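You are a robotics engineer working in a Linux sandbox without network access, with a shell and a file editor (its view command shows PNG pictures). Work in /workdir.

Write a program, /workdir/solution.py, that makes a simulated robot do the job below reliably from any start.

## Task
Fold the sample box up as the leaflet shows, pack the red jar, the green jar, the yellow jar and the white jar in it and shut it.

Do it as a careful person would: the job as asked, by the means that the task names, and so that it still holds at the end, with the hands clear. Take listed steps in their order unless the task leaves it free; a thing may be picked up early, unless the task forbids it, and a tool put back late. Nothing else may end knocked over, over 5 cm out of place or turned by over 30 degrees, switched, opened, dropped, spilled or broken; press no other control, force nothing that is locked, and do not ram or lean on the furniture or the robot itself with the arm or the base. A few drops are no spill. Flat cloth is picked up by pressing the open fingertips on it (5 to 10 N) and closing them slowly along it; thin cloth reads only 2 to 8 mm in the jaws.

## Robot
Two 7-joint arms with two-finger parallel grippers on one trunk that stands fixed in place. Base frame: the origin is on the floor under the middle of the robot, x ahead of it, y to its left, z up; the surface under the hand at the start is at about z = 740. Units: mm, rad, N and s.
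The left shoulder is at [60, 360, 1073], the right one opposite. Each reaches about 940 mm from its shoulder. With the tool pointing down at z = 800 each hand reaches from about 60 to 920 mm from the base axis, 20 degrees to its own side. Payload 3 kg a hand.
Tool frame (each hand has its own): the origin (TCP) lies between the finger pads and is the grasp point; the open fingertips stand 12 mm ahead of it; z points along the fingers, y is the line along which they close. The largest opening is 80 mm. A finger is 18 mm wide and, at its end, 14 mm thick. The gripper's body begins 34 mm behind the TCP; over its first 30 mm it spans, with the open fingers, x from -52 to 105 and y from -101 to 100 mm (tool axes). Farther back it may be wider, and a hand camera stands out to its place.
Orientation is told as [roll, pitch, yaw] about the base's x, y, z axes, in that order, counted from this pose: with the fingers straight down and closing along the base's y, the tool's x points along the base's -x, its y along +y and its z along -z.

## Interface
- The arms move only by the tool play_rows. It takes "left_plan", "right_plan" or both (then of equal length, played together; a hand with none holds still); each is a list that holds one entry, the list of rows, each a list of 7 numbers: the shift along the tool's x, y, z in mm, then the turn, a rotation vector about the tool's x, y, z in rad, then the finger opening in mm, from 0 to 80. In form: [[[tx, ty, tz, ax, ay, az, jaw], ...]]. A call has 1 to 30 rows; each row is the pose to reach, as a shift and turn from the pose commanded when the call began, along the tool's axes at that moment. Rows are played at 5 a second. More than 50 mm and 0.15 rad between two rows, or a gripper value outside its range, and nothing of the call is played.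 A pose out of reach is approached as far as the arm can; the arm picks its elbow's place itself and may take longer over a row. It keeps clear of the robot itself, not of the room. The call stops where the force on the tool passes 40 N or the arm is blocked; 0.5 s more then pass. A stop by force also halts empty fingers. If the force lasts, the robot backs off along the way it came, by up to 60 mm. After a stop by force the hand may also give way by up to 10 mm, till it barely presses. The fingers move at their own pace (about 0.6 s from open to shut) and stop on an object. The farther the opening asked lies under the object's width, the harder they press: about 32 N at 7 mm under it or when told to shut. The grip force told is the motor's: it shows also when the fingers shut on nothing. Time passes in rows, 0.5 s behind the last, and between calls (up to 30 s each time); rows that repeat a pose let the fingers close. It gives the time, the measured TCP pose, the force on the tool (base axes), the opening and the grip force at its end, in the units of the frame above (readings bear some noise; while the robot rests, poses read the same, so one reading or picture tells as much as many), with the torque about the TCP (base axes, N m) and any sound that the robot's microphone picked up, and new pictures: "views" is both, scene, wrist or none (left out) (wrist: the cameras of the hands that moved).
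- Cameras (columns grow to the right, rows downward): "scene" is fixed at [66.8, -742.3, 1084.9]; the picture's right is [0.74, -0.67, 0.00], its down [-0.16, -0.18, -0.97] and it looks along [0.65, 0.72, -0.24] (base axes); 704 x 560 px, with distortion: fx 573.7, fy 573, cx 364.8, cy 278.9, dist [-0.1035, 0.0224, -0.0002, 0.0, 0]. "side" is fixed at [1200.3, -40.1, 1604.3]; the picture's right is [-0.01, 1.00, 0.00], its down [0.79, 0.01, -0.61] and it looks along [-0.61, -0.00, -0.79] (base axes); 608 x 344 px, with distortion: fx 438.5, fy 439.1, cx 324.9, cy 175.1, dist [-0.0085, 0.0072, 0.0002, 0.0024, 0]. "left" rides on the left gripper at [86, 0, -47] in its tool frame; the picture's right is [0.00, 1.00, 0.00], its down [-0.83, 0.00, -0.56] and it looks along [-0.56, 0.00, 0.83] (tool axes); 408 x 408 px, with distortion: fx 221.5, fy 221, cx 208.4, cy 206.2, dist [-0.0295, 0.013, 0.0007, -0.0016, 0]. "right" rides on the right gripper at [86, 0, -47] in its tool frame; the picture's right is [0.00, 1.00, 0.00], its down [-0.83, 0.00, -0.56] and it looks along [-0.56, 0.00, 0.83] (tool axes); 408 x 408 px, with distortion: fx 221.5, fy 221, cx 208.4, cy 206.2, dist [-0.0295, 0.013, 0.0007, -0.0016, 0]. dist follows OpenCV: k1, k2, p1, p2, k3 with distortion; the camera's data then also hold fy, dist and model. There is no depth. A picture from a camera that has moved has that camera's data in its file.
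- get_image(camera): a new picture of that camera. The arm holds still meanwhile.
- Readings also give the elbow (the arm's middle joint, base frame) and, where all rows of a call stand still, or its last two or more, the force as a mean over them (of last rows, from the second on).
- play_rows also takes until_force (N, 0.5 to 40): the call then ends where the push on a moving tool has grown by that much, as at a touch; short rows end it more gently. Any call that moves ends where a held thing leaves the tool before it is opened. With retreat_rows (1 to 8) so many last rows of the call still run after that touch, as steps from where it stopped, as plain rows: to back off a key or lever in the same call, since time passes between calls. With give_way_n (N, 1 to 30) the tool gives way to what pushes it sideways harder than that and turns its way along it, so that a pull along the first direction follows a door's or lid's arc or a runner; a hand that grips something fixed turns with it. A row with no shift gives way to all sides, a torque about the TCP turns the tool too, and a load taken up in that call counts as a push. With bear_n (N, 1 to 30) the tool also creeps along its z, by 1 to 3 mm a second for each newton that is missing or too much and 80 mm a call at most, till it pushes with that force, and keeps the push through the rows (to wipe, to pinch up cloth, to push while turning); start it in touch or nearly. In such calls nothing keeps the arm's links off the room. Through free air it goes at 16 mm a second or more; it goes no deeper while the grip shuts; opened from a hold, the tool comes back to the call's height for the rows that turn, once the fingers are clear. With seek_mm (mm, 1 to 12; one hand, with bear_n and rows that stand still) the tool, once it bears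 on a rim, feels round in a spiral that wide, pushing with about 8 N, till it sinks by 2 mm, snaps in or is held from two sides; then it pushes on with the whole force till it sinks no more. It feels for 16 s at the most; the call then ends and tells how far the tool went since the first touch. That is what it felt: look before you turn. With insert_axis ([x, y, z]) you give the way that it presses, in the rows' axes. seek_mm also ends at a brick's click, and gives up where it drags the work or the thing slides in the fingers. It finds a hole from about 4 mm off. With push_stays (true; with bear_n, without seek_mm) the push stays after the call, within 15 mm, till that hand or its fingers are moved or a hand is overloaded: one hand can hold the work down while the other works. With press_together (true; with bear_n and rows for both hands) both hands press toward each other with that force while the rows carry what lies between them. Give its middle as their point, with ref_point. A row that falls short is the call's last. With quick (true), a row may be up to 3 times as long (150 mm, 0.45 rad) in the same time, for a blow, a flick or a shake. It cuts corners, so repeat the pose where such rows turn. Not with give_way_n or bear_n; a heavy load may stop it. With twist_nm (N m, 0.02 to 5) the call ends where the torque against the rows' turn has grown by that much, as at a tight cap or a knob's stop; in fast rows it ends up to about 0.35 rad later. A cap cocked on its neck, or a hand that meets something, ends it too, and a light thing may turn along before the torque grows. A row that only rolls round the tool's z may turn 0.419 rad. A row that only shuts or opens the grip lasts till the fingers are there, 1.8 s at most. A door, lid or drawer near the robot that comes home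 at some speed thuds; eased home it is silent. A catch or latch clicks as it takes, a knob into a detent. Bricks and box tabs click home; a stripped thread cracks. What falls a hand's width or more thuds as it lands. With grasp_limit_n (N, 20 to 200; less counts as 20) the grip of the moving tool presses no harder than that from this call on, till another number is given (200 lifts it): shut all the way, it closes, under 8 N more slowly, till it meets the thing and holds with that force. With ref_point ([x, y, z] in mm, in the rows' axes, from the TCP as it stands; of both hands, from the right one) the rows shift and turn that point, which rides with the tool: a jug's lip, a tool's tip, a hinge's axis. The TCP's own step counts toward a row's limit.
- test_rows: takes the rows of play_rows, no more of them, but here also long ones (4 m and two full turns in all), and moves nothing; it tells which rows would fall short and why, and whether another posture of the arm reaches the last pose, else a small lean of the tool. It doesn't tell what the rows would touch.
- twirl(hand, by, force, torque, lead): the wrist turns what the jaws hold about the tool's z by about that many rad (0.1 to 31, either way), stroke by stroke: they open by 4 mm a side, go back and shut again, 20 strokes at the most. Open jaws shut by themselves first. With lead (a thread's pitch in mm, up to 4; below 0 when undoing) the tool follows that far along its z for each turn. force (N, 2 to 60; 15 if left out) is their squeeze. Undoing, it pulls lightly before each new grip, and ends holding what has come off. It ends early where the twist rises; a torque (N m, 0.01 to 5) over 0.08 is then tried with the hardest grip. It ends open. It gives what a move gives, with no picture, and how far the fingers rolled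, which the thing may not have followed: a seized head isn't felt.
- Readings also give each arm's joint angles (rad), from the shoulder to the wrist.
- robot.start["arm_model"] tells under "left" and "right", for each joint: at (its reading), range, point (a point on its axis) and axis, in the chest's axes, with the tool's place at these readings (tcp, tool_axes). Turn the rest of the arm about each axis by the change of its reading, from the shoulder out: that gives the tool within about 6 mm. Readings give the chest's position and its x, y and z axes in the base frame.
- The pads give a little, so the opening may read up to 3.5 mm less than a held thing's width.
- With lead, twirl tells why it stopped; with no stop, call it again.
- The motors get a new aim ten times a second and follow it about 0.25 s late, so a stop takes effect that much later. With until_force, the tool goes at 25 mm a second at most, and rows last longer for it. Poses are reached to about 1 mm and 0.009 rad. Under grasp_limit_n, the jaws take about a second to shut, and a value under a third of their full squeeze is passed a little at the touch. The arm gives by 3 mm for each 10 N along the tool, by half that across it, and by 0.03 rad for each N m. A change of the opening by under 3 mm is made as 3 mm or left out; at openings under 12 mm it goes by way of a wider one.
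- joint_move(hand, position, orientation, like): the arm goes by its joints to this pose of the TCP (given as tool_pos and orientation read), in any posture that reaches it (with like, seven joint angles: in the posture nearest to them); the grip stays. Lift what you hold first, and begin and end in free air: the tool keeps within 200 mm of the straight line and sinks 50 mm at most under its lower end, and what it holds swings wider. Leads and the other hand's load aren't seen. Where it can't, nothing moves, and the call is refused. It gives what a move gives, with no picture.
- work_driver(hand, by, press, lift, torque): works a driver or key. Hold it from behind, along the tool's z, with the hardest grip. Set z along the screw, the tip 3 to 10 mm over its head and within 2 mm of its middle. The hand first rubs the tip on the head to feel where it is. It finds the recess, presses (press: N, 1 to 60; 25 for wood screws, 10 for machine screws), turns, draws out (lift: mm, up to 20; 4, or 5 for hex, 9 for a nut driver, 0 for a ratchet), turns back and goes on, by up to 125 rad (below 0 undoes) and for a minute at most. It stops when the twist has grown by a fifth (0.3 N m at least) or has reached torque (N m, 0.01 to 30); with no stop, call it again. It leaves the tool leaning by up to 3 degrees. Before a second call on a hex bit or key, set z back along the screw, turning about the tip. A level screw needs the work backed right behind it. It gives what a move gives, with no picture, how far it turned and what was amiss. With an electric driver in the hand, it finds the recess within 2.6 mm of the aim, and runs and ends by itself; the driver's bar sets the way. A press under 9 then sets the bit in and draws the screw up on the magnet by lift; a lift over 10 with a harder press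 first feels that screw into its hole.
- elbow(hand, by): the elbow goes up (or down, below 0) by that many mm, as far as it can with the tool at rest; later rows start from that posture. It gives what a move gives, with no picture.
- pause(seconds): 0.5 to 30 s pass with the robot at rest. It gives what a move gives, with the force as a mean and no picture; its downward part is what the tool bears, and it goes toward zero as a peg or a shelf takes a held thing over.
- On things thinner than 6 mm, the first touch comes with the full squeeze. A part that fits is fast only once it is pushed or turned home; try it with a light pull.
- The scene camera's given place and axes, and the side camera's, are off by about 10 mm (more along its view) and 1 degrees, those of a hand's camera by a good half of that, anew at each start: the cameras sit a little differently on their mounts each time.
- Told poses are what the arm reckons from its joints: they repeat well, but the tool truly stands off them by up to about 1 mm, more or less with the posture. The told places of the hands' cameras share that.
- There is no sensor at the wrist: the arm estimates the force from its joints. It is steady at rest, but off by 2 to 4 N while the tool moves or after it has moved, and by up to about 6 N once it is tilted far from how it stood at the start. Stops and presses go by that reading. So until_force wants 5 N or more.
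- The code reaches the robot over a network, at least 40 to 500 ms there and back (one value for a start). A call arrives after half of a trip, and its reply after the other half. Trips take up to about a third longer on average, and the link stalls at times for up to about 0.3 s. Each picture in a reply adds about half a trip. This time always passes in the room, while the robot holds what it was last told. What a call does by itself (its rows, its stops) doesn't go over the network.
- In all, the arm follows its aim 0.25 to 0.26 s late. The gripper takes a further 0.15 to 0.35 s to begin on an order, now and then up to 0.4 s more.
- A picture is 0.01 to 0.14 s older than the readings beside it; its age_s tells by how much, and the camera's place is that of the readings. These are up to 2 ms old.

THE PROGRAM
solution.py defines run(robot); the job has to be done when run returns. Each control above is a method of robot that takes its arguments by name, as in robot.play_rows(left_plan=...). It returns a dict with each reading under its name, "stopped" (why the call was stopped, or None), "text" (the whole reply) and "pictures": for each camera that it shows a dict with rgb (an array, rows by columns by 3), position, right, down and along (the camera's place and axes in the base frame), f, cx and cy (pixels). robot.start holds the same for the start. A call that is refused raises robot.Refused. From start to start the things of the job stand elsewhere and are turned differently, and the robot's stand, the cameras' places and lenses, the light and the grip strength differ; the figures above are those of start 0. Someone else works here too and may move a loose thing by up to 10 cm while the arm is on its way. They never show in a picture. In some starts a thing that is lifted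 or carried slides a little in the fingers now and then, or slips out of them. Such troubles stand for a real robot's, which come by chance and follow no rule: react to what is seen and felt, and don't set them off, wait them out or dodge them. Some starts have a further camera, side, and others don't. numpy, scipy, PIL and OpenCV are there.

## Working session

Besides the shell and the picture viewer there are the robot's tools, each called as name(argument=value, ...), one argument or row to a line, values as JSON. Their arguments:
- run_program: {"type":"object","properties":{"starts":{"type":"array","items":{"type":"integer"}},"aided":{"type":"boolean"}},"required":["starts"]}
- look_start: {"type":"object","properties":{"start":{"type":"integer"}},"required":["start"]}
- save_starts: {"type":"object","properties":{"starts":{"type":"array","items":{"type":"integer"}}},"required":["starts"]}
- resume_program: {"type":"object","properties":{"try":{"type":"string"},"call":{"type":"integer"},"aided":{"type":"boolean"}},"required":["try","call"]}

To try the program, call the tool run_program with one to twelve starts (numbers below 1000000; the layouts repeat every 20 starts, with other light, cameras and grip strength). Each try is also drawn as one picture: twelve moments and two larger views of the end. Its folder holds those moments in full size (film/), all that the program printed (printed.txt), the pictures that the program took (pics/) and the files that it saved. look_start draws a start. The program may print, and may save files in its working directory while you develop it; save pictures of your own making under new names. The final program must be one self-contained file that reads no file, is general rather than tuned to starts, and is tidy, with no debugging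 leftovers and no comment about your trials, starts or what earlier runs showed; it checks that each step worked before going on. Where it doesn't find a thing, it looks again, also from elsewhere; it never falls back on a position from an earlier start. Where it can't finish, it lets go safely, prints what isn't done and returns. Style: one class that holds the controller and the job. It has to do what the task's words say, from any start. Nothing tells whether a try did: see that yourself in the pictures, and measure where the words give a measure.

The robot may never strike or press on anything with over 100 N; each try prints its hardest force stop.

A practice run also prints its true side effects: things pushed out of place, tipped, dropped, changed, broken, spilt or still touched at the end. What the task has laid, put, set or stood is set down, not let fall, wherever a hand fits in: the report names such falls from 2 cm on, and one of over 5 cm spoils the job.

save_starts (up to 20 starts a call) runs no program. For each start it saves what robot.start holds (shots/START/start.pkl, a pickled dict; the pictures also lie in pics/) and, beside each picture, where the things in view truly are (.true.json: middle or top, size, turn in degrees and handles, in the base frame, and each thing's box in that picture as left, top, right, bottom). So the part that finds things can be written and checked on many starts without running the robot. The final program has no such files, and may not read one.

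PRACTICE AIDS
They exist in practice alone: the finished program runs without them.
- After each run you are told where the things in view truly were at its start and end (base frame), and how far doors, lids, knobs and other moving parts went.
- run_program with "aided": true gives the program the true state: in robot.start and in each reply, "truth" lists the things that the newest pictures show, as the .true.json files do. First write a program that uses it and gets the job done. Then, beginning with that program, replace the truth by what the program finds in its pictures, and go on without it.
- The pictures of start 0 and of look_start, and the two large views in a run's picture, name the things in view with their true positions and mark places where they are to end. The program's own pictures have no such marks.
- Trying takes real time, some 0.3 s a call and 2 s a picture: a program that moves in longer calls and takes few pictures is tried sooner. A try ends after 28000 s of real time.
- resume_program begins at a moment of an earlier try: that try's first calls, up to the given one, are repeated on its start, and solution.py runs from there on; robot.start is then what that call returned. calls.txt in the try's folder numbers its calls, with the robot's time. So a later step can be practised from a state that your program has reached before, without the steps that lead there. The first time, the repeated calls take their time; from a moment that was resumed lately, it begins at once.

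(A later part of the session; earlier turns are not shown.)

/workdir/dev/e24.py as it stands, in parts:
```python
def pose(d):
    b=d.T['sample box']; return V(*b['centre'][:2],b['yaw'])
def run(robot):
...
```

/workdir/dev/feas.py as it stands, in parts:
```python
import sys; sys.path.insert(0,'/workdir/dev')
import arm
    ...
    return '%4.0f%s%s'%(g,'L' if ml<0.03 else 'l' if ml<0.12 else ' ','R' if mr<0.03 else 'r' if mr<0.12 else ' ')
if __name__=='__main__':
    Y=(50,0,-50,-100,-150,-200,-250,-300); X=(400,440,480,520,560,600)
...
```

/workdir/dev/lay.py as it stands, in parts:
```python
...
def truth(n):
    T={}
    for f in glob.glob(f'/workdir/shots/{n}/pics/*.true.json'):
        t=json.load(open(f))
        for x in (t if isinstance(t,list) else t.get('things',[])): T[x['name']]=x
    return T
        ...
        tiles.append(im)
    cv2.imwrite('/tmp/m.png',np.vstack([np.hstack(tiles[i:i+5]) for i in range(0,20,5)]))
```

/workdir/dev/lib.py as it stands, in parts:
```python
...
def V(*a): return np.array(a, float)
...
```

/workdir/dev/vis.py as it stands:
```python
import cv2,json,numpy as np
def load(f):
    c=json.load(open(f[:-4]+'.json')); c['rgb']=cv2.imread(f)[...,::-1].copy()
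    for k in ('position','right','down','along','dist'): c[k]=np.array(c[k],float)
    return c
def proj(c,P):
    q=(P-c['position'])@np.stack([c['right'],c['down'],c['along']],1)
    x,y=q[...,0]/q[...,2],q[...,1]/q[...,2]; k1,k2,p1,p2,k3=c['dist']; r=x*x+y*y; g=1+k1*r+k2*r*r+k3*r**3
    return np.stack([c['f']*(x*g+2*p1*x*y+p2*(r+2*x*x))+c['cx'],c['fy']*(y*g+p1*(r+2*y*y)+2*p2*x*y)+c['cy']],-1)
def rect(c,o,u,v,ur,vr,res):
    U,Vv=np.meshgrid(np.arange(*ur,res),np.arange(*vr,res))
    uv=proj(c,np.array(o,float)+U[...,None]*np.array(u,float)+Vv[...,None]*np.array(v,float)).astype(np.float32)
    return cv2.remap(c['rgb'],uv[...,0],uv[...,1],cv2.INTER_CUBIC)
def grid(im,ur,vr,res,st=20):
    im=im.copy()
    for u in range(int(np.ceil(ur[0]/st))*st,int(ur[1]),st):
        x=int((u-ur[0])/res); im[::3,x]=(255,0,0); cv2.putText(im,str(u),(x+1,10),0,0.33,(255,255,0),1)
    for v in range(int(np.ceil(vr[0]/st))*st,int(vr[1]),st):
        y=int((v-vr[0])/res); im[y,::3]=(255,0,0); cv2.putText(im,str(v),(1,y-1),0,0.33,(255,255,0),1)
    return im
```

```bash
cd /workdir; for r in $(grep -l "p-20,61\|d64 J" runs/*/log.txt); do echo $r; cut -c1-175 $r | sed 's/Lbe=[89]. //; s/Rbe=[89]. //; s/: the force on the tool changed.*//' | head -32; done 2>/dev/null | tail -90
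```

```text
[28] p-40,86: box (0,2,2) y-179 t0 | Ls=76 Rs=89 Lfe=84 Rfe=87 | L (0.1,-81.9,97.6) F(-0,1,-2) w56 R (87.0,47.2,43.0) F(2,-1,-0) w2
[30] p-30,76: box (0,2,2) y-179 t0 | Ls=76 Rs=89 Lfe=84 Rfe=87 | L (0.4,-72.1,87.6) F(3,1,-1) w56 R (87.0,47.2,43.0) F(2,-1,-0) w2
[31] p-24,68: box (0,2,2) y-179 t0 | Ls=76 Rs=89 Lfe=84 Rfe=87 | L (0.2,-65.6,79.5) F(-0,2,0) w56 R (87.0,47.3,43.0) F(2,-1,0) w2
[32] p-20,61: box (0,2,2) y-179 t0 | Ls=76 Rs=89 Lfe=84 Rfe=87 | L (0.4,-62.0,72.6) F(2,0,-1) w56 R (87.0,47.2,43.0) F(2,-1,0) w2
runs/022_start2/log.txt
  stopped: stopped in row 5 (left hand)
  stopped: stopped in row 11 (left hand)
[6] edge (48.0,-189.7,1.2): box (0,1,2) y-179 t0 | Rs=89 Rfe=87 | L (48.4,-231.7,13.4) F(-1,1,1) w55 R (87.2,46.0,43.0) F(2,-1,1) w2
[7] pre: box (0,2,2) y-179 t0 | Rs=89 Rfe=87 | L (47.6,-230.5,13.4) F(1,-1,1) w55 R (87.2,47.1,43.0) F(2,0,1) w2
[8] a8: box (0,2,2) y-179 t0 | Rs=89 Rfe=87 fw=5 top=3 in=2 | L (47.6,-229.1,28.0) F(1,-2,-2) w55 R (87.3,47.3,43.1) F(2,2,2) w2
[9] a16: box (0,3,2) y-179 t0 | Rs=89 Rfe=87 fw=9 top=7 in=6 | L (48.0,-224.8,43.2) F(0,-3,-1) w55 R (87.3,47.9,43.0) F(1,2,1) w2
[10] a28: box (0,3,2) y-179 t0 | Rs=89 Lfe=84 Rfe=87 fw=15 top=12 in=11 | L (48.3,-215.2,63.9) F(0,-3,-0) w55 R (87.4,47.9,42.9) F(2,2,-0) w2
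[11] a40: box (0,3,2) y-179 t0 | Rs=89 Lfe=84 Rfe=87 fw=23 top=16 in=14 | L (47.9,-201.7,82.0) F(1,-2,0) w55 R (87.5,48.0,43.0) F(2,1,0) w2
[12] a55: box (0,3,2) y-179 t0 | Rs=89 Lfe=84 Rfe=87 fw=34 top=24 in=14 | L (47.9,-180.1,100.0) F(1,-1,-0) w55 R (87.3,47.6,42.9) F(2,1,-0) w2
[13] p-125,89: box (0,1,2) y-179 t0 | Rs=89 Lfe=84 Rfe=87 fw=10 top=12 in=-2 | L (45.2,-167.1,100.8) F(1,1,-1) w56 R (87.1,45.9,43.0) F(3,-2,-0) w2
[15] p-110,91: box (0,1,2) y-179 t0 | Rs=89 Lfe=84 Rfe=87 fw=10 top=12 in=-2 | L (37.2,-152.2,103.4) F(-0,1,-1) w56 R (87.1,46.2,43.0) F(3,-2,0) w2
[16] p-92,94: box (0,1,2) y-179 t0 | Rs=89 Lfe=84 Rfe=87 fw=10 top=12 in=-1 | L (28.0,-133.8,105.9) F(1,0,-1) w56 R (87.2,46.1,43.1) F(2,-2,-1) w2
[17] p-76,97: box (0,1,2) y-179 t0 | Rs=89 Lfe=84 Rfe=87 fw=10 top=12 in=-1 | L (19.8,-118.7,108.7) F(0,2,-0) w56 R (87.2,46.1,43.0) F(2,-2,-1) w2
[19] p-62,97: box (0,1,2) y-179 t0 | Rs=89 Lfe=84 Rfe=87 fw=10 top=12 in=-1 | L (11.8,-104.1,109.1) F(1,1,1) w56 R (87.2,46.1,43.0) F(2,-2,-1) w2
[20] p-50,93: box (0,1,2) y-179 t0 | Ls=76 Rs=89 Lfe=84 Rfe=87 fw=10 top=12 in=-1 | L (5.2,-91.5,104.5) F(2,1,-1) w56 R (87.1,46.1,43.0) F(2,-2,-1) w2
[21] p-40,86: box (0,1,2) y-179 t0 | Ls=76 Rs=89 Lfe=84 Rfe=87 fw=10 top=12 in=-1 | L (0.5,-81.8,97.9) F(1,2,1) w56 R (87.2,46.1,43.0) F(3,-2,-1) w2
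[23] p-30,76: box (0,1,2) y-179 t0 | Ls=76 Rs=89 Lfe=84 Rfe=87 fw=10 top=12 in=-1 | L (0.0,-72.0,87.7) F(0,0,-1) w56 R (87.1,46.1,43.0) F(2,-2,-1) w2
[24] p-24,68: box (0,1,2) y-179 t0 | Ls=76 Rs=89 Lfe=84 Rfe=87 fw=10 top=12 in=-1 | L (0.2,-65.9,79.8) F(1,1,0) w56 R (87.2,46.1,43.0) F(3,-2,-1) w2
[25] p-20,61: box (0,1,2) y-179 t0 | Ls=76 Rs=89 Lfe=84 Rfe=87 fw=10 top=12 in=-1 | L (0.3,-61.8,73.5) F(1,2,1) w56 R (87.2,46.1,43.0) F(3,-2,-1) w2
runs/023_start2/log.txt
[4] a28: box (0,0,2) y-179 t0 | Rs=89 Lfe=84 Rfe=87 fw=17 top=18 in=2 | L (47.8,-218.4,49.7) F(1,1,-1) w55 R (87.3,45.6,43.0) F(1,0,-1) w2
[5] a44: box (0,0,2) y-179 t0 | Rs=89 Lfe=84 Rfe=87 fw=28 top=24 in=5 | L (47.9,-199.1,74.6) F(2,-1,-1) w55 R (87.2,45.5,43.1) F(2,0,-1) w2
[6] a60: box (0,0,2) y-179 t0 | Rs=89 Lfe=84 Rfe=87 fw=41 top=28 in=7 | L (48.1,-174.7,92.8) F(-0,1,-0) w55 R (87.4,45.4,43.2) F(2,0,-1) w2
[7] a72: box (0,0,2) y-179 t0 | Rs=89 Lfe=84 Rfe=87 fw=53 top=29 in=8 | L (47.3,-152.8,101.9) F(1,1,-0) w55 R (87.0,45.5,43.0) F(1,0,-1) w2
[8] p-92,94: box (-1,2,2) y-180 t0 | Rs=88 Lfe=84 Rfe=88 fw=67 top=27 in=6 | L (36.0,-133.5,106.2) F(1,-1,-1) w55 R (87.0,45.5,43.1) F(1,-1,-1) w2
[9] p-76,97: box (-1,2,2) y-180 t0 | Rs=88 Lfe=86 Rfe=88 fw=77 top=24 in=5 | L (24.7,-118.6,108.8) F(4,-1,-1) w55 R (87.1,45.5,43.1) F(2,-0,-1) w2
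[11] p-62,97: box (-1,1,2) y-180 t0 | Rs=88 Lfe=89 Rfe=89 fw=87 top=23 in=4 | L (14.8,-104.5,109.6) F(2,-0,1) w55 R (87.1,45.5,43.1) F(2,-0,-1) w2
[12] p-50,93: box (-2,2,2) y-180 t0 | Ls=76 Rs=88 Lfe=95 Rfe=90 fw=90 top=28 in=7 | L (6.5,-92.1,105.0) F(2,-1,1) w55 R (86.7,45.5,43.1) F(1,0,-0) w2
[13] p-40,86: box (-2,2,2) y180 t0 | Ls=77 Rs=88 Lfe=98 Rfe=91 fw=90 top=38 in=12 | L (0.6,-82.7,98.5) F(4,-1,2) w55 R (86.7,45.5,43.1) F(1,-0,-0) w2
[15] p-30,76: box (-2,4,2) y180 t0 | Ls=79 Rs=88 Lfe=103 Rfe=94 fw=91 top=54 in=12 | L (-0.4,-73.1,87.9) F(2,-3,1) w55 R (86.9,46.4,43.0) F(1,1,-0) w3
[16] p-24,68: box (-2,4,2) y179 t0 | Ls=82 Rs=88 Lfe=106 Rfe=98 fw=91 top=64 in=12 | L (-0.6,-67.0,80.6) F(1,-3,3) w55 R (87.2,46.7,42.8) F(1,2,-1) w3
[17] p-20,61: box (-2,4,1) y179 t0 | Ls=85 Rs=88 Lfe=108 Rfe=103 fw=91 top=71 in=13 | L (-0.8,-63.7,74.3) F(0,-3,3) w55 R (87.3,46.6,42.8) F(2,2,-1) w3
runs/024_start2/log.txt
[2] d8 J52 : box (0,1,1) y180 t0 | Ls=89 Rs=88 Lfe=105 Rfe=98 fw=91 top=82 in=11 | L (0.3,-61.4,67.0) F(4,-0,5) w52 R (87.6,46.4,42.8) F(2,1,-1) w3
[3] d16 J51 : box (0,1,1) y180 t0 | Ls=90 Rs=88 Lfe=104 Rfe=97 fw=91 top=82 in=17 | L (0.3,-61.8,63.3) F(3,-0,7) w52 R (87.5,46.3,42.8) F(1,1,-1) w2
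[4] d24 J45 : box (1,0,1) y180 t0 | Ls=91 Rs=89 Lfe=100 Rfe=96 fw=91 top=83 in=25 | L (1.0,-59.1,57.7) F(3,2,4) w45 R (87.1,45.9,42.8) F(1,-2,-0) w2
[5] d32 J38 : box (1,0,1) y180 t0 | Ls=90 Rs=89 Lfe=94 Rfe=94 fw=91 top=86 in=32 | L (0.2,-58.5,52.7) F(5,-2,6) w38 R (87.0,46.4,42.8) F(-1,-2,-1) w2
[7] d40 J35 : box (1,0,1) y180 t0 | Ls=90 Rs=90 Lfe=92 Rfe=93 fw=90 top=92 in=34 | L (-0.0,-59.8,48.1) F(3,1,5) w36 R (87.4,46.4,42.8) F(1,-0,-1) w2
[8] d48 J32 : box (2,1,1) y180 t0 | Ls=90 Rs=90 Lfe=91 Rfe=93 fw=90 top=94 in=42 | L (-0.1,-61.4,43.9) F(1,-1,7) w32 R (87.7,46.5,42.9) F(1,1,-1) w3
[9] d56 J28 : box (2,1,2) y180 t0 | Ls=90 Rs=90 Lfe=91 Rfe=92 fw=90 top=96 in=48 | L (-0.4,-63.1,40.4) F(-0,2,6) w28 R (87.7,46.6,42.9) F(1,1,-0) w3
  stopped: stopped in row 4 (left hand): the held thing left the tool; the comman
[10] d64 J24 : box (2,0,2) y180 t0 | Ls=90 Rs=90 Lfe=90 Rfe=90 fw=89 top=94 in=60 | L (-0.3,-66.3,37.8) F(3,4,-1) w25 R (87.9,46.8,43.1) F(-0,-2,0) w2
[12] d72 J19 : box (2,1,1) y180 t0 | Ls=90 Rs=90 Lfe=90 Rfe=90 fw=89 top=94 in=66 | L (-0.9,-68.1,36.9) F(3,3,9) w20 R (88.0,47.0,43.0) F(-1,-3,1) w2
[13] d80 J14 : box (2,0,1) y180 t0 | Ls=89 Rs=89 Lfe=90 Rfe=90 fw=89 top=90 in=73 | L (-1.0,-69.2,36.8) F(5,5,11) w18 R (88.1,46.6,42.9) F(0,-4,1) w2
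[14] d86 J10 : box (2,0,1) y180 t0 | Ls=89 Rs=89 Lfe=90 Rfe=90 fw=89 top=84 in=81 | L (-1.0,-70.2,36.9) F(5,8,12) w17 R (88.2,46.6,42.9) F(1,-4,1) w2
[15] shut: box (2,0,1) y180 t0 | Ls=89 Rs=89 Lfe=90 Rfe=90 fw=89 top=83 in=82 | L (-1.0,-70.3,36.9) F(4,7,12) w17 R (88.2,46.6,42.9) F(1,-5,1) w2
t: 303.2
left_tool_pos: [463.3, -29.7, 776.9]
left_orientation: [-0.028, 0.002, -0.014]
left_wrist_force: [-4.5, -7.2, 12.2]
left_mean force: [-4.51, -7.32, 12.0]
left_torque: [-0.41, 0.02, 0.01]
left_gripper_width: 16.6
left_gripper_force: 33.6
left_joint angles: [0.079, 0.7, 0.635, 2.115, -0.764, 0.548, 1.258]
left_elbow: [310.1, 291.2, 1271.9]
right_tool_pos: [372.0, -145.1, 782.9]
right_orientation: [-0.019, -0.522, 1.585]
right_wrist_force: [-0.6, 4.6, 0.8]
right_mean force: [-0.54, 4.66, 0.75]
right_torque: [-0.2, -0.12, -0.16]
right_gripper_width: 2.5
right_gripper_force: 36.1
right_joi
['stopped', 'text', 't', 'left_tool_pos', 'left_orientation', 'left_wrist_force', 'left_mean force', 'left_torque', 'left_gripper_width', 'left_gripper_force', 'left_joint ang
runs/025_start2/log.txt
[5] d32 J42: box (2,0,1) y-180 t0 | Ls=90 Rs=90 Rfe=93 fw=90 top=92 in=27 | L (-0.2,-56.5,48.5) F(1,-0,5) w43 R (87.6,46.7,42.7) F(2,0,-1) w2
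[6] d40 J40: box (2,0,1) y-180 t0 | Ls=90 Rs=90 Rfe=93 fw=90 top=94 in=34 | L (-0.3,-57.9,42.7) F(2,-1,6) w40 R (87.6,46.6,42.8) F(2,0,-0) w2
[7] d48 J37: box (2,0,2) y180 t0 | Ls=90 Rs=90 Rfe=93 fw=90 top=96 in=42 | L (-0.4,-59.6,37.4) F(2,-3,5) w36 R (87.8,46.7,42.8) F(3,0,0) w3
  stopped: stopped in row 3 (left hand): the held thing left the tool; the comman
[8] d56 J33: box (2,0,2) y180 t0 | Ls=90 Rs=90 Rfe=92 fw=90 top=96 in=50 | L (-0.7,-61.7,32.1) F(-0,1,2) w32 R (87.8,46.6,42.8) F(2,-1,-1) w2
  stopped: stopped in row 4 (left hand): the held thing left the tool; the comman
[9] d64 J27: box (2,0,2) y-180 t0 | Ls=90 Rs=90 Rfe=92 fw=90 top=97 in=59 | L (-0.5,-64.6,28.7) F(2,3,1) w27 R (87.8,46.9,42.8) F(3,-2,-1) w2
[10] J23: box (3,0,1) y-180 t0 | Ls=90 Rs=90 Rfe=90 fw=90 top=97 in=62 | L (-0.0,-66.5,28.4) F(2,1,2) w24 R (87.9,47.0,42.8) F(2,-2,-1) w2
7.2 []
[11] J19: box (3,-1,2) y-179 t0 | Ls=90 Rs=90 Rfe=90 fw=89 top=94 in=66 | L (0.4,-68.4,28.9) F(2,4,3) w23 R (88.0,46.5,42.8) F(3,-3,0) w2
16.3 []
[12] J15: box (2,-1,2) y-180 t0 | Ls=89 Rs=90 Rfe=90 fw=89 top=85 in=80 | L (-0.2,-70.2,29.7) F(1,4,2) w19 R (87.8,46.2,42.8) F(1,-4,1) w2
20.9 []
[13] J11: box (2,-1,1) y-180 t0 | Ls=88 Rs=90 Rfe=90 fw=89 top=73 in=100 | L (-0.5,-72.2,30.8) F(1,4,4) w14 R (87.8,46.3,42.7) F(1,-3,1) w2
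12.9 []
[14] J0: box (2,0,2) y-180 t0 | Ls=88 Rs=89 Rfe=90 fw=90 top=75 in=105 | L (-0.8,-73.4,30.8) F(-1,3,5) w9 R (87.9,46.9,42.9) F(3,-1,2) w2
36.1 []
[17] open: box (2,0,2) y-180 t0 | Ls=89 Rs=90 Rfe=90 fw=90 top=77 in=102 | L (-0.5,-73.6,30.8) F(1,2,0) w40 R (87.8,47.1,43.0) F(3,-0,2) w2
[21] end: box (2,0,2) y-180 t0 | Ls=89 Rs=90 Rfe=90 fw=90 top=78 in=102 | L (0.2,-72.8,118.2) F(-1,1,0) w40 R (87.1,92.3,120.8) F(3,-3,0) w36
```

```bash
cd /workdir; grep -h posture runs/038*/log.txt runs/036*/log.txt; python3 -c "
import pickle; s=pickle.load(open('shots/2/start.pkl','rb')); print(s['arm_model']['left']); print(s['text'][-600:])" | cut -c1-1500
```

```text
posture left (-0.37,-0.07,0.00,-2.53,-1.63,2.07,0.06) 0.0 (-0.49,-0.06,0.13,-2.53,-1.62,2.07,0.06) (0.0,0.3,-0.3) None
posture right (-0.21,0.06,0.00,-2.63,0.62,2.53,0.04) 0.0 (-0.23,0.06,0.02,-2.63,0.61,2.53,0.04) (-0.1,-0.3,0.1) None
posture right (-0.09,0.07,-0.12,2.63,0.62,0.62,-0.75) (0.2,0.0,0.2) None
{'at': [-0.38205, -0.35605, 0.02478, 2.5213, 0.0096, 0.97494, -0.36425], 'range': [[-2.86234, 2.86234], [-1.72788, 1.72788], [-2.86234, 2.86234], [0.10472, 3.03687], [-2.86234, 2.86234], [-0.57596, 3.12414], [-3.64774, 2.07694]], 'point': [[60.0, 360.0, 0.0], [60.0, 360.0, 0.0], [-42.2, 318.9, 296.2], [30.3, 345.9, 324.9], [370.9, 475.0, 178.1], [370.9, 475.0, 178.1], [453.3, 506.5, 71.3]], 'axis': [[0.0, 0.0, -1.0], [-0.3728, 0.9279, 0.0], [0.3234, 0.1299, -0.9373], [-0.3512, 0.9363, 0.0086], [-0.7739, -0.2955, 0.5602], [-0.3563, 0.9344, 0.0006], [-0.0009, -0.001, 1.0]], 'slides': [False, False, False, False, False, False, False], 'tcp': [453.4, 506.6, -28.7], 'tool_axes': [[-1.0, -0.0001, -0.0009], [-0.0001, 1.0, 0.001], [0.0009, 0.001, -1.0]]}
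force: [0.0, 0.0, 0.0]
left_torque: [0.0, 0.0, 0.0]
left_gripper_width: 79.9
left_gripper_force: 0.1
left_joint angles: [-0.382, -0.356, 0.024, 2.522, 0.01, 0.976, -0.365]
left_elbow: [30.1, 346.1, 1398.1]
right_tool_pos: [633.1, -45.3, 1057.1]
right_orientation: [0.0, 0.0, 0.0]
right_wrist_force: [0.0, 0.0, 0.0]
right_torque: [0.0, 0.0, 0.0]
right_gripper_width: 79.9
right_gripper_force: 0.0
right_joint angles: [0.429, 0.333, 0.084, 1.656, -0.03, 1.152, 0.52]
right_elbow: [222.1, -277.9, 1345.0]
chest position: [0.0, 0.1, 1073.0]
chest axes: [[1.0, 0.0, 0.0], [0.0, 1.0, 0.0], [0.0, 0.0, 1.0]]
```

```bash
mkdir -p /workdir/src; cd /workdir; cat > src/a_head.py <<'E'
"""Fold the sample box up, pack the four jars in it and shut it.

Most places are given in the box's own frame: the origin lies on the table under the middle of the
box's base, Y points toward the lid, Z up, and X toward the near side (the one facing the robot).
"""
import cv2
import numpy as np
from scipy.optimize import least_squares
from scipy.spatial.transform import Rotation

TABLE = 740.0                       # height of the table top
CARD = 3.0                          # thickness of the card
WALL = 56.0                         # height of the rolled front wall
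JAR_RADIUS, JAR_HEIGHT = 19.5, 30.0
JARS = ('red', 'green', 'yellow', 'white')
HANDS = ('left', 'right')
SHOULDER = {'left': np.array([60.0, 360.0]), 'right': np.array([60.0, -360.0])}
X, Y, Z = np.eye(3)


def vec(*values):
    return np.array(values, float)


def turn(axis, degrees):
    return Rotation.from_rotvec(np.radians(degrees) * np.asarray(axis, float)).as_matrix()


def lean(toward_x, toward_y):
    """Tips the wrist over the fingertips by so many degrees toward +X and +Y."""
    return Rotation.from_rotvec(np.radians([-toward_y, toward_x, 0])).as_matrix()


def swing(outward, degrees):
    """For a panel that lay along `outward`: the way it points at this angle, and its outer face's normal."""
    a = np.radians(degrees)
    return outward * np.cos(a) + Z * np.sin(a), outward * np.sin(a) - Z * np.cos(a)


# Tool orientations with the fingers down, named by the side on which the hand's camera sits.
NEAR = np.diag([1.0, -1.0, -1.0])
BACK = turn(Z, 90) @ NEAR
FRONT = turn(Z, -90) @ NEAR
NEUTRAL = np.diag([-1.0, 1.0, -1.0])        # what the robot tells as orientation [0, 0, 0]
CAMERA = vec(86, 0, -47)                    # the hand camera's place in the tool frame


def blank():
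    """The flat blank: panel -> (parent, point on the crease, way from the crease to the free edge, outline)."""
    def both_sides(half):
        return half + [(-x, y) for x, y in reversed(half)]
    panels = {
        'base': (None, None, None, both_sides([(86.5, -76.5), (86.5, 76.5)])),
        'front': ('base', (0, -76.5), -Y, both_sides([(87, -76.5), (87, -130)])),
        'top': ('front', (0, -130), -Y, both_sides([(83, -130), (83, -136.5)])),
        'inner': ('top', (0, -136.5), -Y, both_sides([(83, -136.5), (81, -189)])),
        'back': ('base', (0, 76.5), Y, both_sides([(87, 76.5), (87, 129.5)])),
        'lid': ('back', (0, 129.5), Y, both_sides([(82, 129.5), (82, 272.5)])),
        'flap': ('lid', (0, 272.5), Y, both_sides([(80, 272.5), (68, 316.5)])),
    }
    for name, s in (('near', 1), ('far', -1)):
        def mirror(outline, t=1):
            return [(s * x, t * y) for x, y in outline]
        ear = [(89, 73.2), (138, 73.2), (138, 113), (128, 131), (89, 131)]
        wing = [(82, 133), (95, 143), (110, 160), (122, 182), (127.5, 195), (127.5, 250), (82, 268)]
        panels[name + ' side'] = ('base', (s * 86.5, 0), s * X, mirror([(86.5, -73.2), (140, -73.2), (140, 73.2), (86.5, 73.2)]))
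        panels[name + ' front ear'] = (name + ' side', (0, -73.2), -Y, mirror(ear, -1))
        panels[name + ' back ear'] = (name + ' side', (0, 73.2), Y, mirror(ear))
        panels[name + ' wing'] = ('lid', (s * 82, 0), s * X, mirror(wing))
        panels[name + ' tab'] = ('inner', (0, -189), -Y, mirror([(31, -189), (31, -192), (64, -192), (64, -189)]))
    return panels


PANELS = blank()


class BoxPacker:
E
cat > src/c_eye.py <<'E'
    # ------------------------------------------------------------------ pictures

    def develop(self, hand, picture):
        """Prepares a hand camera's picture: how much warmer than the blue table each pixel is."""
        rgb = cv2.GaussianBlur(picture['rgb'].astype(np.float32), (0, 0), 0.7)
        light = rgb.sum(axis=2) + 15
        warmth = (rgb[..., 0] - rgb[..., 2]) / light
        level = self.table_warmth.get(hand, np.percentile(warmth, 15))
        alike = warmth[np.abs(warmth - level) < 0.03]
        if alike.size > 10000:
            level = np.median(alike)
        self.table_warmth.setdefault(hand, level)
        tint = warmth - level
        greenish = (rgb[..., 1] - (rgb[..., 0] + rgb[..., 2]) / 2) / light
        lit = light > 110
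        return {'hand': hand, 'origin': vec(*picture['position']),
                'axes': np.column_stack([picture[k] for k in ('right', 'down', 'along')]),
                'focal': vec(picture['f'], picture.get('fy', picture['f'])),
                'centre': vec(picture['cx'], picture['cy']), 'dist': picture.get('dist', [0] * 5),
                'tint': tint, 'light': light, 'greenish': greenish,
                'table': lit & (tint < 0.04) & (greenish < 0.04),
                'card': lit & (tint > 0.13)}

    def project(self, view, points, mount=None):
        """Pixels of points in the base frame, and whether they lie ahead of the camera."""
        mount = self.mount[view['hand']] if mount is None else mount
        q = ((points - view['origin']) @ view['axes'] - mount[:3]) @ Rotation.from_rotvec(np.radians(mount[3:])).as_matrix()
        depth = np.maximum(q[..., 2], 20)
        x, y = q[..., 0] / depth, q[..., 1] / depth
        k1, k2, p1, p2, k3 = view['dist']
        r = np.minimum(x * x + y * y, 2.2)
        g = 1 + k1 * r + k2 * r ** 2 + k3 * r ** 3
        bent = np.stack([x * g + 2 * p1 * x * y + p2 * (r + 2 * x * x), y * g + p1 * (r + 2 * y * y) + 2 * p2 * x * y], -1)
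        return bent * view['focal'] + view['centre'], q[..., 2] > 20

    @staticmethod
    def sample(image, pixels):
        pixels = pixels.astype(np.float32)
        return cv2.remap(image.astype(np.float32), pixels[..., 0], pixels[..., 1], cv2.INTER_LINEAR)

    def from_above(self, view, image, height):
        """An image of the view, laid out on the table's map as if all it shows lay at this height."""
        pixels, ahead = self.project(view, np.dstack([self.cells, np.full(self.cells.shape[:2], TABLE + height)]))
        return self.sample(image, pixels) * ahead

    # ------------------------------------------------------------------ the box's shape

    @staticmethod
    def rims():
        """Points along each panel's outline, on both of its faces."""
        rims = {}
        for name, (_, _, _, outline) in PANELS.items():
            corners = np.array(outline, float)
            points, ways = [], []
            for a, b in zip(corners, np.roll(corners, -1, axis=0)):
                length = np.linalg.norm(b - a)
                for f in np.linspace(0, 1, int(length / 6) + 2)[:-1]:
                    points.append(a + f * (b - a))
                    ways.append((b - a) / length * (f > 0))
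            flat = np.array([points, np.add(points, ways)])
            rims[name] = np.stack([np.dstack([flat, np.full(flat.shape[:2], z)]) for z in (0, CARD)])
        return rims

    def shape(self, pose, angles):
        """The rim points in the base frame: panel -> array [face, point or its neighbour, number, xyz]."""
        frames = {'base': (turn(Z, pose[2]), vec(pose[0], pose[1], TABLE))}
        for name, (parent, crease, outward, _) in PANELS.items():
            if parent:
                rotation, shift = frames[parent]
                fold, pivot = turn(np.cross(outward, Z), angles[name]), vec(*crease, CARD / 2)
                frames[name] = (rotation @ fold, shift + rotation @ (pivot - fold @ pivot))
        return {name: self.rim[name] @ rotation.T + shift for name, (rotation, shift) in frames.items()}

    @staticmethod
    def paint(size, polygons):
        mask = np.zeros(size, np.uint8)
        for points in polygons:
            if len(points) > 2:
                cv2.fillConvexPoly(mask, cv2.convexHull(np.round(points * 16).astype(np.int32)), 1, shift=4)
        return mask

    def silhouette(self, view, shape, scale=1):
        seen = (self.project(view, points[:, 0].reshape(-1, 3)) for points in shape.values())
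        return self.paint(tuple(scale * n for n in view['tint'].shape), [scale * pixels[ahead] for pixels, ahead in seen])

    def mismatch(self, views, pose, angles):
        """Pixels of bare table under the box's silhouette, less the pixels of card under it."""
        shape = self.shape(pose, angles)
        masks = [self.silhouette(view, shape) > 0 for view in views]
        return sum(int(v['table'][m].sum()) - int(v['card'][m].sum()) for v, m in zip(views, masks))

    def edges(self, view, shape, reach):
        """Pairs the silhouette's points with the card's edge against the table, up to `reach` pixels away.

        Gives (face, number) of each paired rim point, its outward direction in the picture, how far along
        that direction the edge lies, and the number of points that could have been paired.
        """
        mask = self.silhouette(view, shape, 2)
        pixels, ahead = self.project(view, np.concatenate(list(shape.values()), axis=2))
        way = pixels[1, 1] - pixels[1, 0]
        length = np.linalg.norm(way, axis=1)
        number = np.tile(np.flatnonzero((length > 0.1) & ahead.all(axis=(0, 1))), 2)
        normal = way[number, ::-1] * (1, -1) / length[number, None] * np.repeat([1, -1], len(number) // 2)[:, None]
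        face = ((pixels[1, 0, number] - pixels[0, 0, number]) * normal).sum(axis=1) > 0
        start = pixels[face.astype(int), 0, number]

        def across(image, offsets, scale=1):
            return self.sample(image, scale * (start[:, None] + normal[:, None] * np.asarray(offsets)[:, None]))
        cover = across(mask, [-3, -1, 1, 2.5, 4], 2)
        outer = (cover[:, :2].min(axis=1) > 0.5) & (cover[:, 2:].max(axis=1) < 0.5)
        offsets = np.arange(-reach - 2.5, reach + 3, 0.5)
        warm, card, table = (across(image, offsets) for image in (view['tint'] * view['light'], view['card'], view['table']))
        open_to_view = outer & ((card + table)[:, [0, -1]].min(axis=1) > 0.5)
        excess = warm[:, 5:-5] - (warm[:, 1:-9] + warm[:, 9:-1]) / 2
        crossing = (excess[:, :-1] > 0) & (excess[:, 1:] <= 0) & (card[:, 1:-10] > 0.5) & (table[:, 10:-1] > 0.5)
        place = offsets[5:-6] + 0.5 * excess[:, :-1] / np.maximum(excess[:, :-1] - excess[:, 1:], 1e-6)
        place = np.where(crossing, place, np.inf)
        place = place[np.arange(len(place)), np.abs(place).argmin(axis=1)]
        good = outer & np.isfinite(place)
        found = ((start * normal).sum(axis=1) + place)[good]
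        return (face[good].astype(int), number[good]), normal[good], found, int((open_to_view | good).sum())

    def fit(self, views, creases=(), calibrate=False):
        """Fits the box's pose, the creases' angles and, if asked, the cameras' mounts to the card's edges.

        Gives the share of the visible silhouette that then lies on an edge.
        """
        def unpack(p):
            mounts = dict(zip(HANDS, p[-12:].reshape(2, 6))) if calibrate else self.mount
            return p[:3], {**self.angles, **dict(zip(creases, p[3:]))}, mounts

        def misses(p, pairs):
            pose, angles, mounts = unpack(p)
            points = np.concatenate(list(self.shape(pose, angles).values()), axis=2)[:, 0]
            return np.concatenate([(self.project(view, points[which], mounts[view['hand']])[0] * normal).sum(axis=1) - found
                                   for view, (which, normal, found, _) in zip(views, pairs)])
        p = np.concatenate([self.pose, [self.angles[c] for c in creases]] + [self.mount[h] for h in HANDS if calibrate])
        prior, spread = p.copy(), np.array([30, 30, 10] + [4] * len(creases) + [8, 8, 8, 1, 1, 1] * 2 * calibrate)
        for reach in (9, 9, 5, 3, 3) if calibrate else (7, 3, 3):
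            shape = self.shape(self.pose, self.angles)
            pairs = [self.edges(view, shape, reach) for view in views]
            p = least_squares(lambda q: np.concatenate([misses(q, pairs), 0.3 * (q - prior) / spread]), p,
                              loss='cauchy', f_scale=reach / 5, x_scale=spread, max_nfev=15).x
            self.pose, self.angles, self.mount = unpack(p)
        return (np.abs(misses(p, pairs)) < 1.5).sum() / max(sum(pair[3] for pair in pairs), 60)

    def search(self, views):
        """Finds the box anywhere on the table by sliding and turning its shadow, as a camera casts it, over the map."""
        maps = [(self.from_above(v, v['card'], CARD) - self.from_above(v, v['table'], CARD)).astype(np.float32) for v in views]
        best = (-np.inf, None)
        for yaw in range(0, 360, 3):
            shape, score = self.shape(vec(*self.pose[:2], yaw), self.angles), 0
            for view, image in zip(views, maps):
                eye, shadows = view['origin'], []
                for points in shape.values():
                    rays = points[:, 0].reshape(-1, 3) - eye
                    spots = eye + rays * (TABLE - eye[2]) / np.minimum(rays[:, 2:], -50)
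                    shadows.append((spots[:, 1::-1] - self.pose[1::-1]) / self.CELL + 100)
                shadow = self.paint((201, 201), shadows)
                kernel = 2.0 * shadow - cv2.dilate(shadow, np.ones((7, 7), np.uint8))
                score = score + cv2.filter2D(image, -1, kernel.astype(np.float32), borderType=cv2.BORDER_CONSTANT)
            cell = np.unravel_index(score.argmax(), score.shape)
            best = max(best, (score[cell], (*self.cells[cell], yaw)))
        self.pose = vec(*best[1])
E
cat > dev/t_cal.py <<'E'
import sys,glob,json,time; sys.path.insert(0,'/workdir/dev')
import numpy as np, cv2
from vis import load
np.set_printoptions(precision=2,suppress=True,linewidth=200)
src=open('/workdir/src/a_head.py').read()+open('/workdir/src/c_eye.py').read()
exec(src)
def mk():
    s=BoxPacker(); s.CELL=4; s.table_warmth={}; s.mount={h:np.zeros(6) for h in HANDS}; s.rim=s.rims(); s.angles={k:0. for k in PANELS}; s.pose=vec(550,-100,180)
    s.cells=np.stack(np.meshgrid(np.arange(200,1000,4.),np.arange(-700,700,4.),indexing='ij'),-1); return s
if __name__=='__main__':
  from lay import truth
  acc=[]
  for n in (4,10,15):
    s=mk(); fs=sorted(f for f in glob.glob(f'runs/039_start{n}/pics/00[1-9]_*.png'))
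    P=[load(f) for f in fs]; V=[s.develop(f.split('_')[-1][:-4],p) for f,p in zip(fs,P)]
    t=time.time(); s.search(V[:2]); print(n,s.pose,time.time()-t)
    q=s.fit(V,calibrate=True); b=truth(n)['sample box']; print(q,s.pose,b['centre'],b['yaw']%360,s.mount,time.time()-t)
    U,W=np.meshgrid(np.arange(-200,325,0.3),np.arange(0,150,0.3))
    for v,p in zip(V,P):
      for sx in (1,-1):
        Q=np.dstack([sx*W,U,0*U+3])@turn(Z,s.pose[2]).T+[*s.pose[:2],740]; px,ah=s.project(v,Q); ok=s.sample(np.ones((408,408)),px)>0.99
        d=Q-v['origin']; r=np.linalg.norm(d,axis=-1); w=ok*(-d[...,2]/r)**6/r**4*(s.sample(cv2.dilate((v['table']|v['card']).astype(np.uint8),np.ones((3,3))),px)>0.5)
        acc.append((s.sample(p['rgb'],px)*w[...,None],w))
  im=(sum(a for a,w in acc)/(sum(w for a,w in acc)[...,None]+1e-30)); im=np.clip((im-90)*2.2,0,255).astype(np.uint8)[...,::-1].copy()
  for k,(_,_,_,o) in PANELS.items():
      for (x,y) in o:
          if x>=0: cv2.circle(im,(int((y+200)/0.3),int(x/0.3)),2,(0,0,255),-1)
  for y in range(-200,325,10): im[::6,int((y+200)/0.3)]=0; y%20 or cv2.putText(im,str(y),(int((y+200)/0.3)+1,12),0,0.4,(0,0,0),1)
  for x in range(0,150,10): im[int(x/0.3),::6]=0; cv2.putText(im,str(x),(0,int(x/0.3)-1),0,0.4,(0,0,0),1)
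  cv2.imwrite('/tmp/m.png',im)
E
python3 dev/t_cal.py
```

```text
4 [ 496. -120.  189.] 1.2467129230499268
0.8356164383561644 [ 490.89 -123.36  188.71] [493.0, -123.0, 741.0] 189.0 {'left': array([-2.56, -7.18, -3.51, -0.48,  0.24,  0.49]), 'right': array([ -3.51,  -0.32, -14.44,   0.15,  -0.28,   0.73])} 2.141758918762207
10 [ 580. -128.  192.] 1.295755386352539
0.8182565789473685 [ 579.47 -128.18  192.38] [579.0, -130.0, 741.0] 193.0 {'left': array([-2.62,  3.23, -3.43,  0.33,  0.24, -0.63]), 'right': array([ 6.56, -3.06, -9.96,  0.33, -0.72,  0.51])} 2.3299989700317383
15 [ 576. -244.  180.] 1.368992805480957
0.8968544257498171 [ 578.23 -239.04  180.42] [579.0, -238.0, 741.0] 180.0 {'left': array([-4.71, -1.49, -1.84, -0.24,  0.19, -0.23]), 'right': array([-1.36, -2.49,  7.27, -0.39,  0.55, -0.43])} 2.4964511394500732
```

View /tmp/m.png

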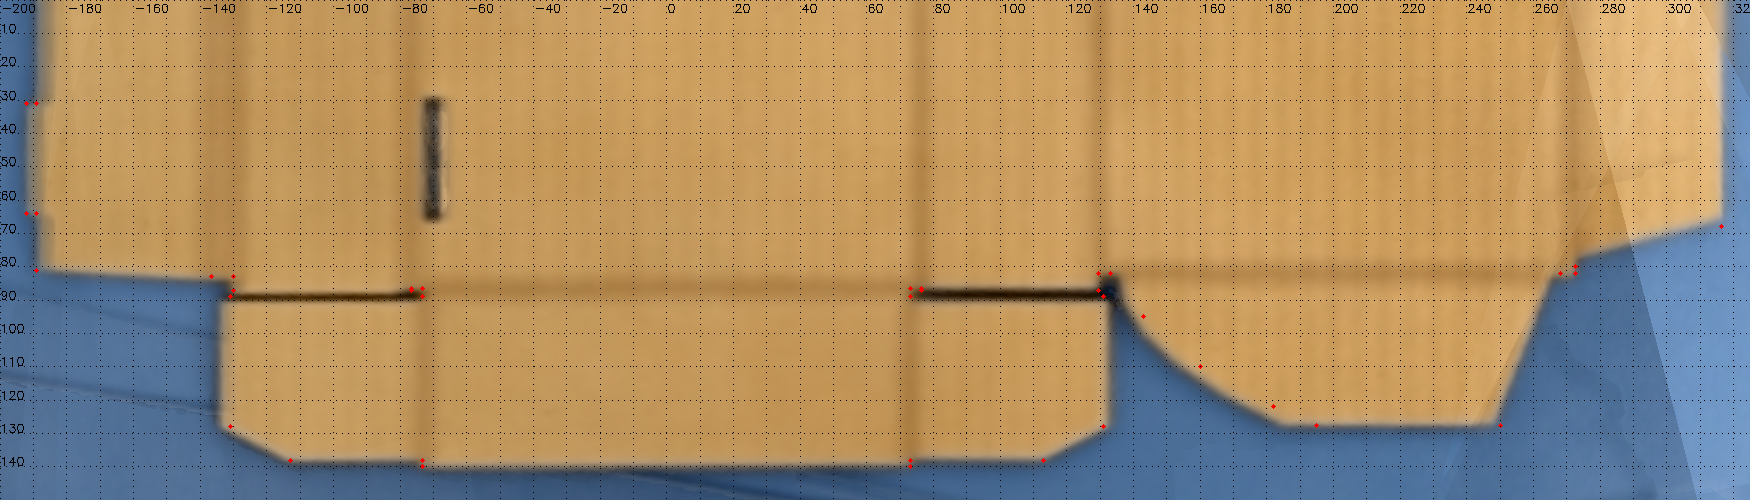

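```bash
cd /workdir; cat > dev/t_out.py <<'E'
from t_cal import *
from lay import truth
T=truth(2)
for k,v in T.items():
    if k.startswith('sample'): print(k[11:],v['size'],np.array(v['centre'][:2])-T['sample box']['centre'][:2],end='; ')
print()
import t_cal
def setw(P):
    for name,sx in (('near',1),('far',-1)):
        for k,o,t in ((' wing',P['wing'],1),(' front ear',P['ear'],-1),(' back ear',P['ear'],1),(' tab',P['tab'],1)):
            PANELS[name+k]=PANELS[name+k][:3]+([(sx*x,t*y) for x,y in o],)
    for k in ('inner','flap','top','lid'): PANELS[k]=PANELS[k][:3]+(P[k]+[(-x,y) for x,y in P[k][::-1]],)
P=dict(wing=[(82,135.5),(96,140.5),(108,152),(118,166),(127.5,185),(127.5,248.5),(82,266)],ear=[(89.5,73.2),(138.5,73.2),(138.5,114.5),(129,132.5),(89.5,132.5)],tab=[(31,-186),(31,-190),(65,-190),(65,-186)],inner=[(84.5,-136.5),(81,-186)],flap=[(78,272.5),(66,316.5)],top=[(84.5,-130),(84.5,-136.5)],lid=[(83,129.5),(83,272.5)])
setw(P)
res={}
for n in (4,10,15):
    s=mk(); fs=sorted(f for f in glob.glob(f'runs/039_start{n}/pics/00[1-9]_*.png'))
    Pp=[load(f) for f in fs]; V=[s.develop(f.split('_')[-1][:-4],p) for f,p in zip(fs,Pp)]
    s.search(V[:2]); q=s.fit(V,calibrate=True); q=s.fit(V,calibrate=True); T=truth(n); b=T['sample box']
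    print(q,s.pose,b['centre'],b['yaw']%360,s.mount)
    sh=s.shape(s.pose,s.angles); names=sum([[k]*v.shape[2] for k,v in sh.items()],[]); allp=np.concatenate(list(sh.values()),axis=2); flat=np.concatenate(list(s.rim.values()),axis=2)
    for v in V:
        which,normal,found,_=s.edges(v,sh,3); p=allp[:,0][which]; r=found-(s.project(v,p)[0]*normal).sum(1)
        w=(flat[1,1]-flat[1,0])[which[1]]; nn=np.cross(w,Z); g=((s.project(v,p+nn@turn(Z,s.pose[2]).T)[0]-s.project(v,p)[0])*normal).sum(1)
        for i,f,ri,gi,wi in zip(which[1],which[0],r,g,w):
            k=(names[i].replace('near ','').replace('far ',''),round(abs(wi[0]),2)); res.setdefault(k,[]).append((ri/abs(gi),f,ri))
for k,v in sorted(res.items()):
    v=np.array(v)
    if len(v)>12: print(k,len(v),'top %.2f bottom %.2f px %.2f sd %.2f'%(np.median(v[v[:,1]==1,0]),np.median(v[v[:,1]==0,0]),np.median(v[:,2]),v[:,2].std()))
E
cd /workdir; PYTHONPATH=dev python3 dev/t_out.py 2>&1 | grep -v -i "warn\|ret = \|return _m"
```

```text
Traceback (most recent call last):
  File "/workdir/dev/t_out.py", line 1, in <module>
    from t_cal import *
  File "/workdir/dev/t_cal.py", line 2, in <module>
    import numpy as np, cv2
ModuleNotFoundError: No module named 'cv2'
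```

```bash
cd /workdir; python3 dev/t_out.py 2>&1 | grep -v -i "warn\|ret = \|return _m"
```

```text
 [173.0, 153.0, 3.0] [0. 0.]; Traceback (most recent call last):
  File "/workdir/dev/t_out.py", line 5, in <module>
    if k.startswith('sample'): print(k[11:],v['size'],np.array(v['centre'][:2])-T['sample box']['centre'][:2],end='; ')
                                                               ~^^^^^^^^^^
KeyError: 'centre'
```

```bash
cd /workdir; sed -i "s/if k.startswith('sample'): print/if k.startswith('sample') and 'centre' in v: print/" dev/t_out.py; python3 dev/t_out.py 2>&1 | grep -v -i "warn\|ret = \|return _m"
```

```text
 [173.0, 153.0, 3.0] [0. 0.]; Traceback (most recent call last):
  File "/workdir/dev/t_out.py", line 5, in <module>
    if k.startswith('sample') and 'centre' in v: print(k[11:],v['size'],np.array(v['centre'][:2])-T['sample box']['centre'][:2],end='; ')
                                                              ~^^^^^^^^
KeyError: 'size'
```

```bash
cd /workdir; sed -i "s/if k.startswith('sample') and 'centre' in v: print.*/if k.endswith('flap'): print(v)/" dev/t_out.py; python3 dev/t_out.py 2>&1 | grep -v -i "warn\|ret = \|return _m"
```

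```text
0.9494949494949495 [ 490.79 -123.08  188.61] [493.0, -123.0, 741.0] 189.0 {'left': array([ 0.53, -5.24, -0.93, -0.32, -0.08,  0.62]), 'right': array([ -2.72,  -0.49, -14.27,   0.18,  -0.4 ,   0.82])}
0.93239901071723 [ 578.99 -128.71  192.55] [579.0, -130.0, 741.0] 193.0 {'left': array([ 0.9 , -1.73, -2.96, -0.06, -0.15, -0.85]), 'right': array([  6.21,  -3.66, -10.59,   0.3 ,  -0.68,   0.26])}
0.9725722757598221 [ 578.13 -238.6   180.55] [579.0, -238.0, 741.0] 180.0 {'left': array([-5.74, -1.76, -2.29, -0.22,  0.33, -0.3 ]), 'right': array([-2.14, -1.72,  7.52, -0.27,  0.67, -0.53])}
('back ear', np.float64(0.0)) 216 top -0.74 bottom -0.80 px -0.40 sd 0.56
('back ear', np.float64(0.47)) 105 top -1.19 bottom -1.27 px -0.63 sd 0.33
('back ear', np.float64(1.0)) 182 top 0.61 bottom -0.45 px 0.20 sd 0.50
('flap', np.float64(0.26)) 186 top -0.44 bottom -0.38 px -0.22 sd 0.29
('flap', np.float64(1.0)) 272 top 0.65 bottom nan px 0.24 sd 0.26
('front ear', np.float64(0.0)) 167 top -0.67 bottom -0.73 px -0.35 sd 0.33
('front ear', np.float64(0.47)) 89 top -0.90 bottom -1.80 px -0.50 sd 0.43
('front ear', np.float64(1.0)) 226 top 0.87 bottom -0.87 px 0.31 sd 0.89
('inner', np.float64(0.07)) 343 top -0.29 bottom -0.39 px -0.19 sd 0.73
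('inner', np.float64(1.0)) 291 top 1.86 bottom 0.23 px 0.76 sd 0.88
('lid', np.float64(0.0)) 21 top 0.28 bottom 0.60 px 0.20 sd 0.30
('side', np.float64(0.0)) 713 top -0.33 bottom -0.15 px -0.17 sd 0.48
('tab', np.float64(1.0)) 195 top 0.80 bottom -0.73 px 0.19 sd 0.90
('wing', np.float64(0.0)) 325 top -0.32 bottom -0.67 px -0.18 sd 0.34
('wing', np.float64(0.45)) 108 top -0.32 bottom -0.74 px -0.25 sd 0.57
('wing', np.float64(0.58)) 72 top -0.13 bottom -0.71 px -0.22 sd 0.58
('wing', np.float64(0.72)) 66 top 0.51 bottom -0.73 px 0.01 sd 0.62
('wing', np.float64(0.93)) 237 top -0.03 bottom nan px -0.01 sd 0.32
```

```bash
cd /workdir; sed -i 's/for z in (0, CARD)\])/for z in (1.2, CARD)])/' src/c_eye.py; sed -i 's/^P=dict.*/P=dict(wing=[(82,135.5),(96,140.5),(108,152),(118,166),(127.5,185),(127.5,248.5),(82,266)],ear=[(89.5,73.2),(138,73.2),(138,114),(128,133),(89.5,133)],tab=[(31,-187.5),(31,-190.5),(65,-190.5),(65,-187.5)],inner=[(84.5,-136.5),(81,-187.5)],flap=[(78,272.5),(66,317)],top=[(84.5,-130),(84.5,-136.5)],lid=[(83,129.5),(83,272.5)])/' dev/t_out.py
cat >> dev/t_out.py <<'E'
import matplotlib
E
sed -i '$d' dev/t_out.py
cat >> dev/t_out.py <<'E'
n=4; s=mk(); fs=sorted(f for f in glob.glob(f'runs/039_start{n}/pics/00[1-9]_*.png'))
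Pp=[load(f) for f in fs]; V=[s.develop(f.split('_')[-1][:-4],p) for f,p in zip(fs,Pp)]
s.search(V[:2]); s.fit(V,calibrate=True); sh=s.shape(s.pose,s.angles); allp=np.concatenate(list(sh.values()),axis=2); ims=[]
for v,pp in zip(V,Pp):
    which,normal,found,_=s.edges(v,sh,3); px=s.project(v,allp[:,0][which])[0]; r=found-(px*normal).sum(1); im=pp['rgb'][...,::-1].copy()
    for a,nn,ri in zip(px,normal,r): cv2.line(im,tuple(a.round().astype(int).tolist()),tuple((a+nn*ri*12).round().astype(int).tolist()),(0,0,255),1)
    ims.append(im)
cv2.imwrite('/tmp/m.png',np.vstack([np.hstack(ims[:4]),np.hstack(ims[4:8])]))
E
python3 dev/t_out.py 2>&1 | grep -v -i "warn\|ret = \|return _m"
```

```text
0.9612703330751355 [ 490.76 -123.    188.67] [493.0, -123.0, 741.0] 189.0 {'left': array([-0.07, -5.7 , -1.74, -0.34, -0.01,  0.61]), 'right': array([ -3.04,  -1.01, -14.32,   0.1 ,  -0.35,   0.75])}
0.9120331950207469 [ 579.14 -127.11  192.39] [579.0, -130.0, 741.0] 193.0 {'left': array([ 5.65,  4.34, -0.6 ,  0.47, -0.55, -0.53]), 'right': array([ 5.63, -2.33, -9.59,  0.42, -0.58,  0.51])}
0.9874631268436578 [ 578.19 -238.74  180.54] [579.0, -238.0, 741.0] 180.0 {'left': array([-5.24, -1.84, -1.9 , -0.26,  0.27, -0.27]), 'right': array([-1.52, -2.15,  7.6 , -0.33,  0.59, -0.56])}
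('back ear', np.float64(0.0)) 216 top -0.28 bottom -0.38 px -0.17 sd 0.55
('back ear', np.float64(0.47)) 108 top -0.50 bottom -0.52 px -0.28 sd 0.52
('back ear', np.float64(1.0)) 181 top 0.23 bottom -0.25 px 0.05 sd 0.39
('flap', np.float64(0.26)) 186 top -0.44 bottom -0.40 px -0.22 sd 0.30
('flap', np.float64(1.0)) 272 top 0.37 bottom nan px 0.13 sd 0.17
('front ear', np.float64(0.0)) 167 top -0.23 bottom -0.29 px -0.13 sd 0.48
('front ear', np.float64(0.47)) 88 top -0.28 bottom -0.87 px -0.19 sd 0.30
('front ear', np.float64(1.0)) 221 top 0.44 bottom 0.05 px 0.18 sd 0.56
('inner', np.float64(0.07)) 330 top -0.31 bottom -0.49 px -0.20 sd 0.69
('inner', np.float64(1.0)) 285 top 0.47 bottom -0.08 px 0.13 sd 0.61
('lid', np.float64(0.0)) 23 top 0.29 bottom -0.63 px 0.10 sd 0.46
('side', np.float64(0.0)) 710 top -0.40 bottom -0.23 px -0.21 sd 0.49
('tab', np.float64(1.0)) 193 top 0.39 bottom -0.06 px 0.11 sd 0.62
('wing', np.float64(0.0)) 325 top -0.35 bottom -0.60 px -0.19 sd 0.36
('wing', np.float64(0.45)) 108 top -0.52 bottom -0.89 px -0.34 sd 0.48
('wing', np.float64(0.58)) 72 top -0.27 bottom -0.78 px -0.28 sd 0.50
('wing', np.float64(0.72)) 66 top 0.25 bottom -0.49 px -0.10 sd 0.45
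('wing', np.float64(0.93)) 237 top 0.14 bottom nan px 0.06 sd 0.24
```

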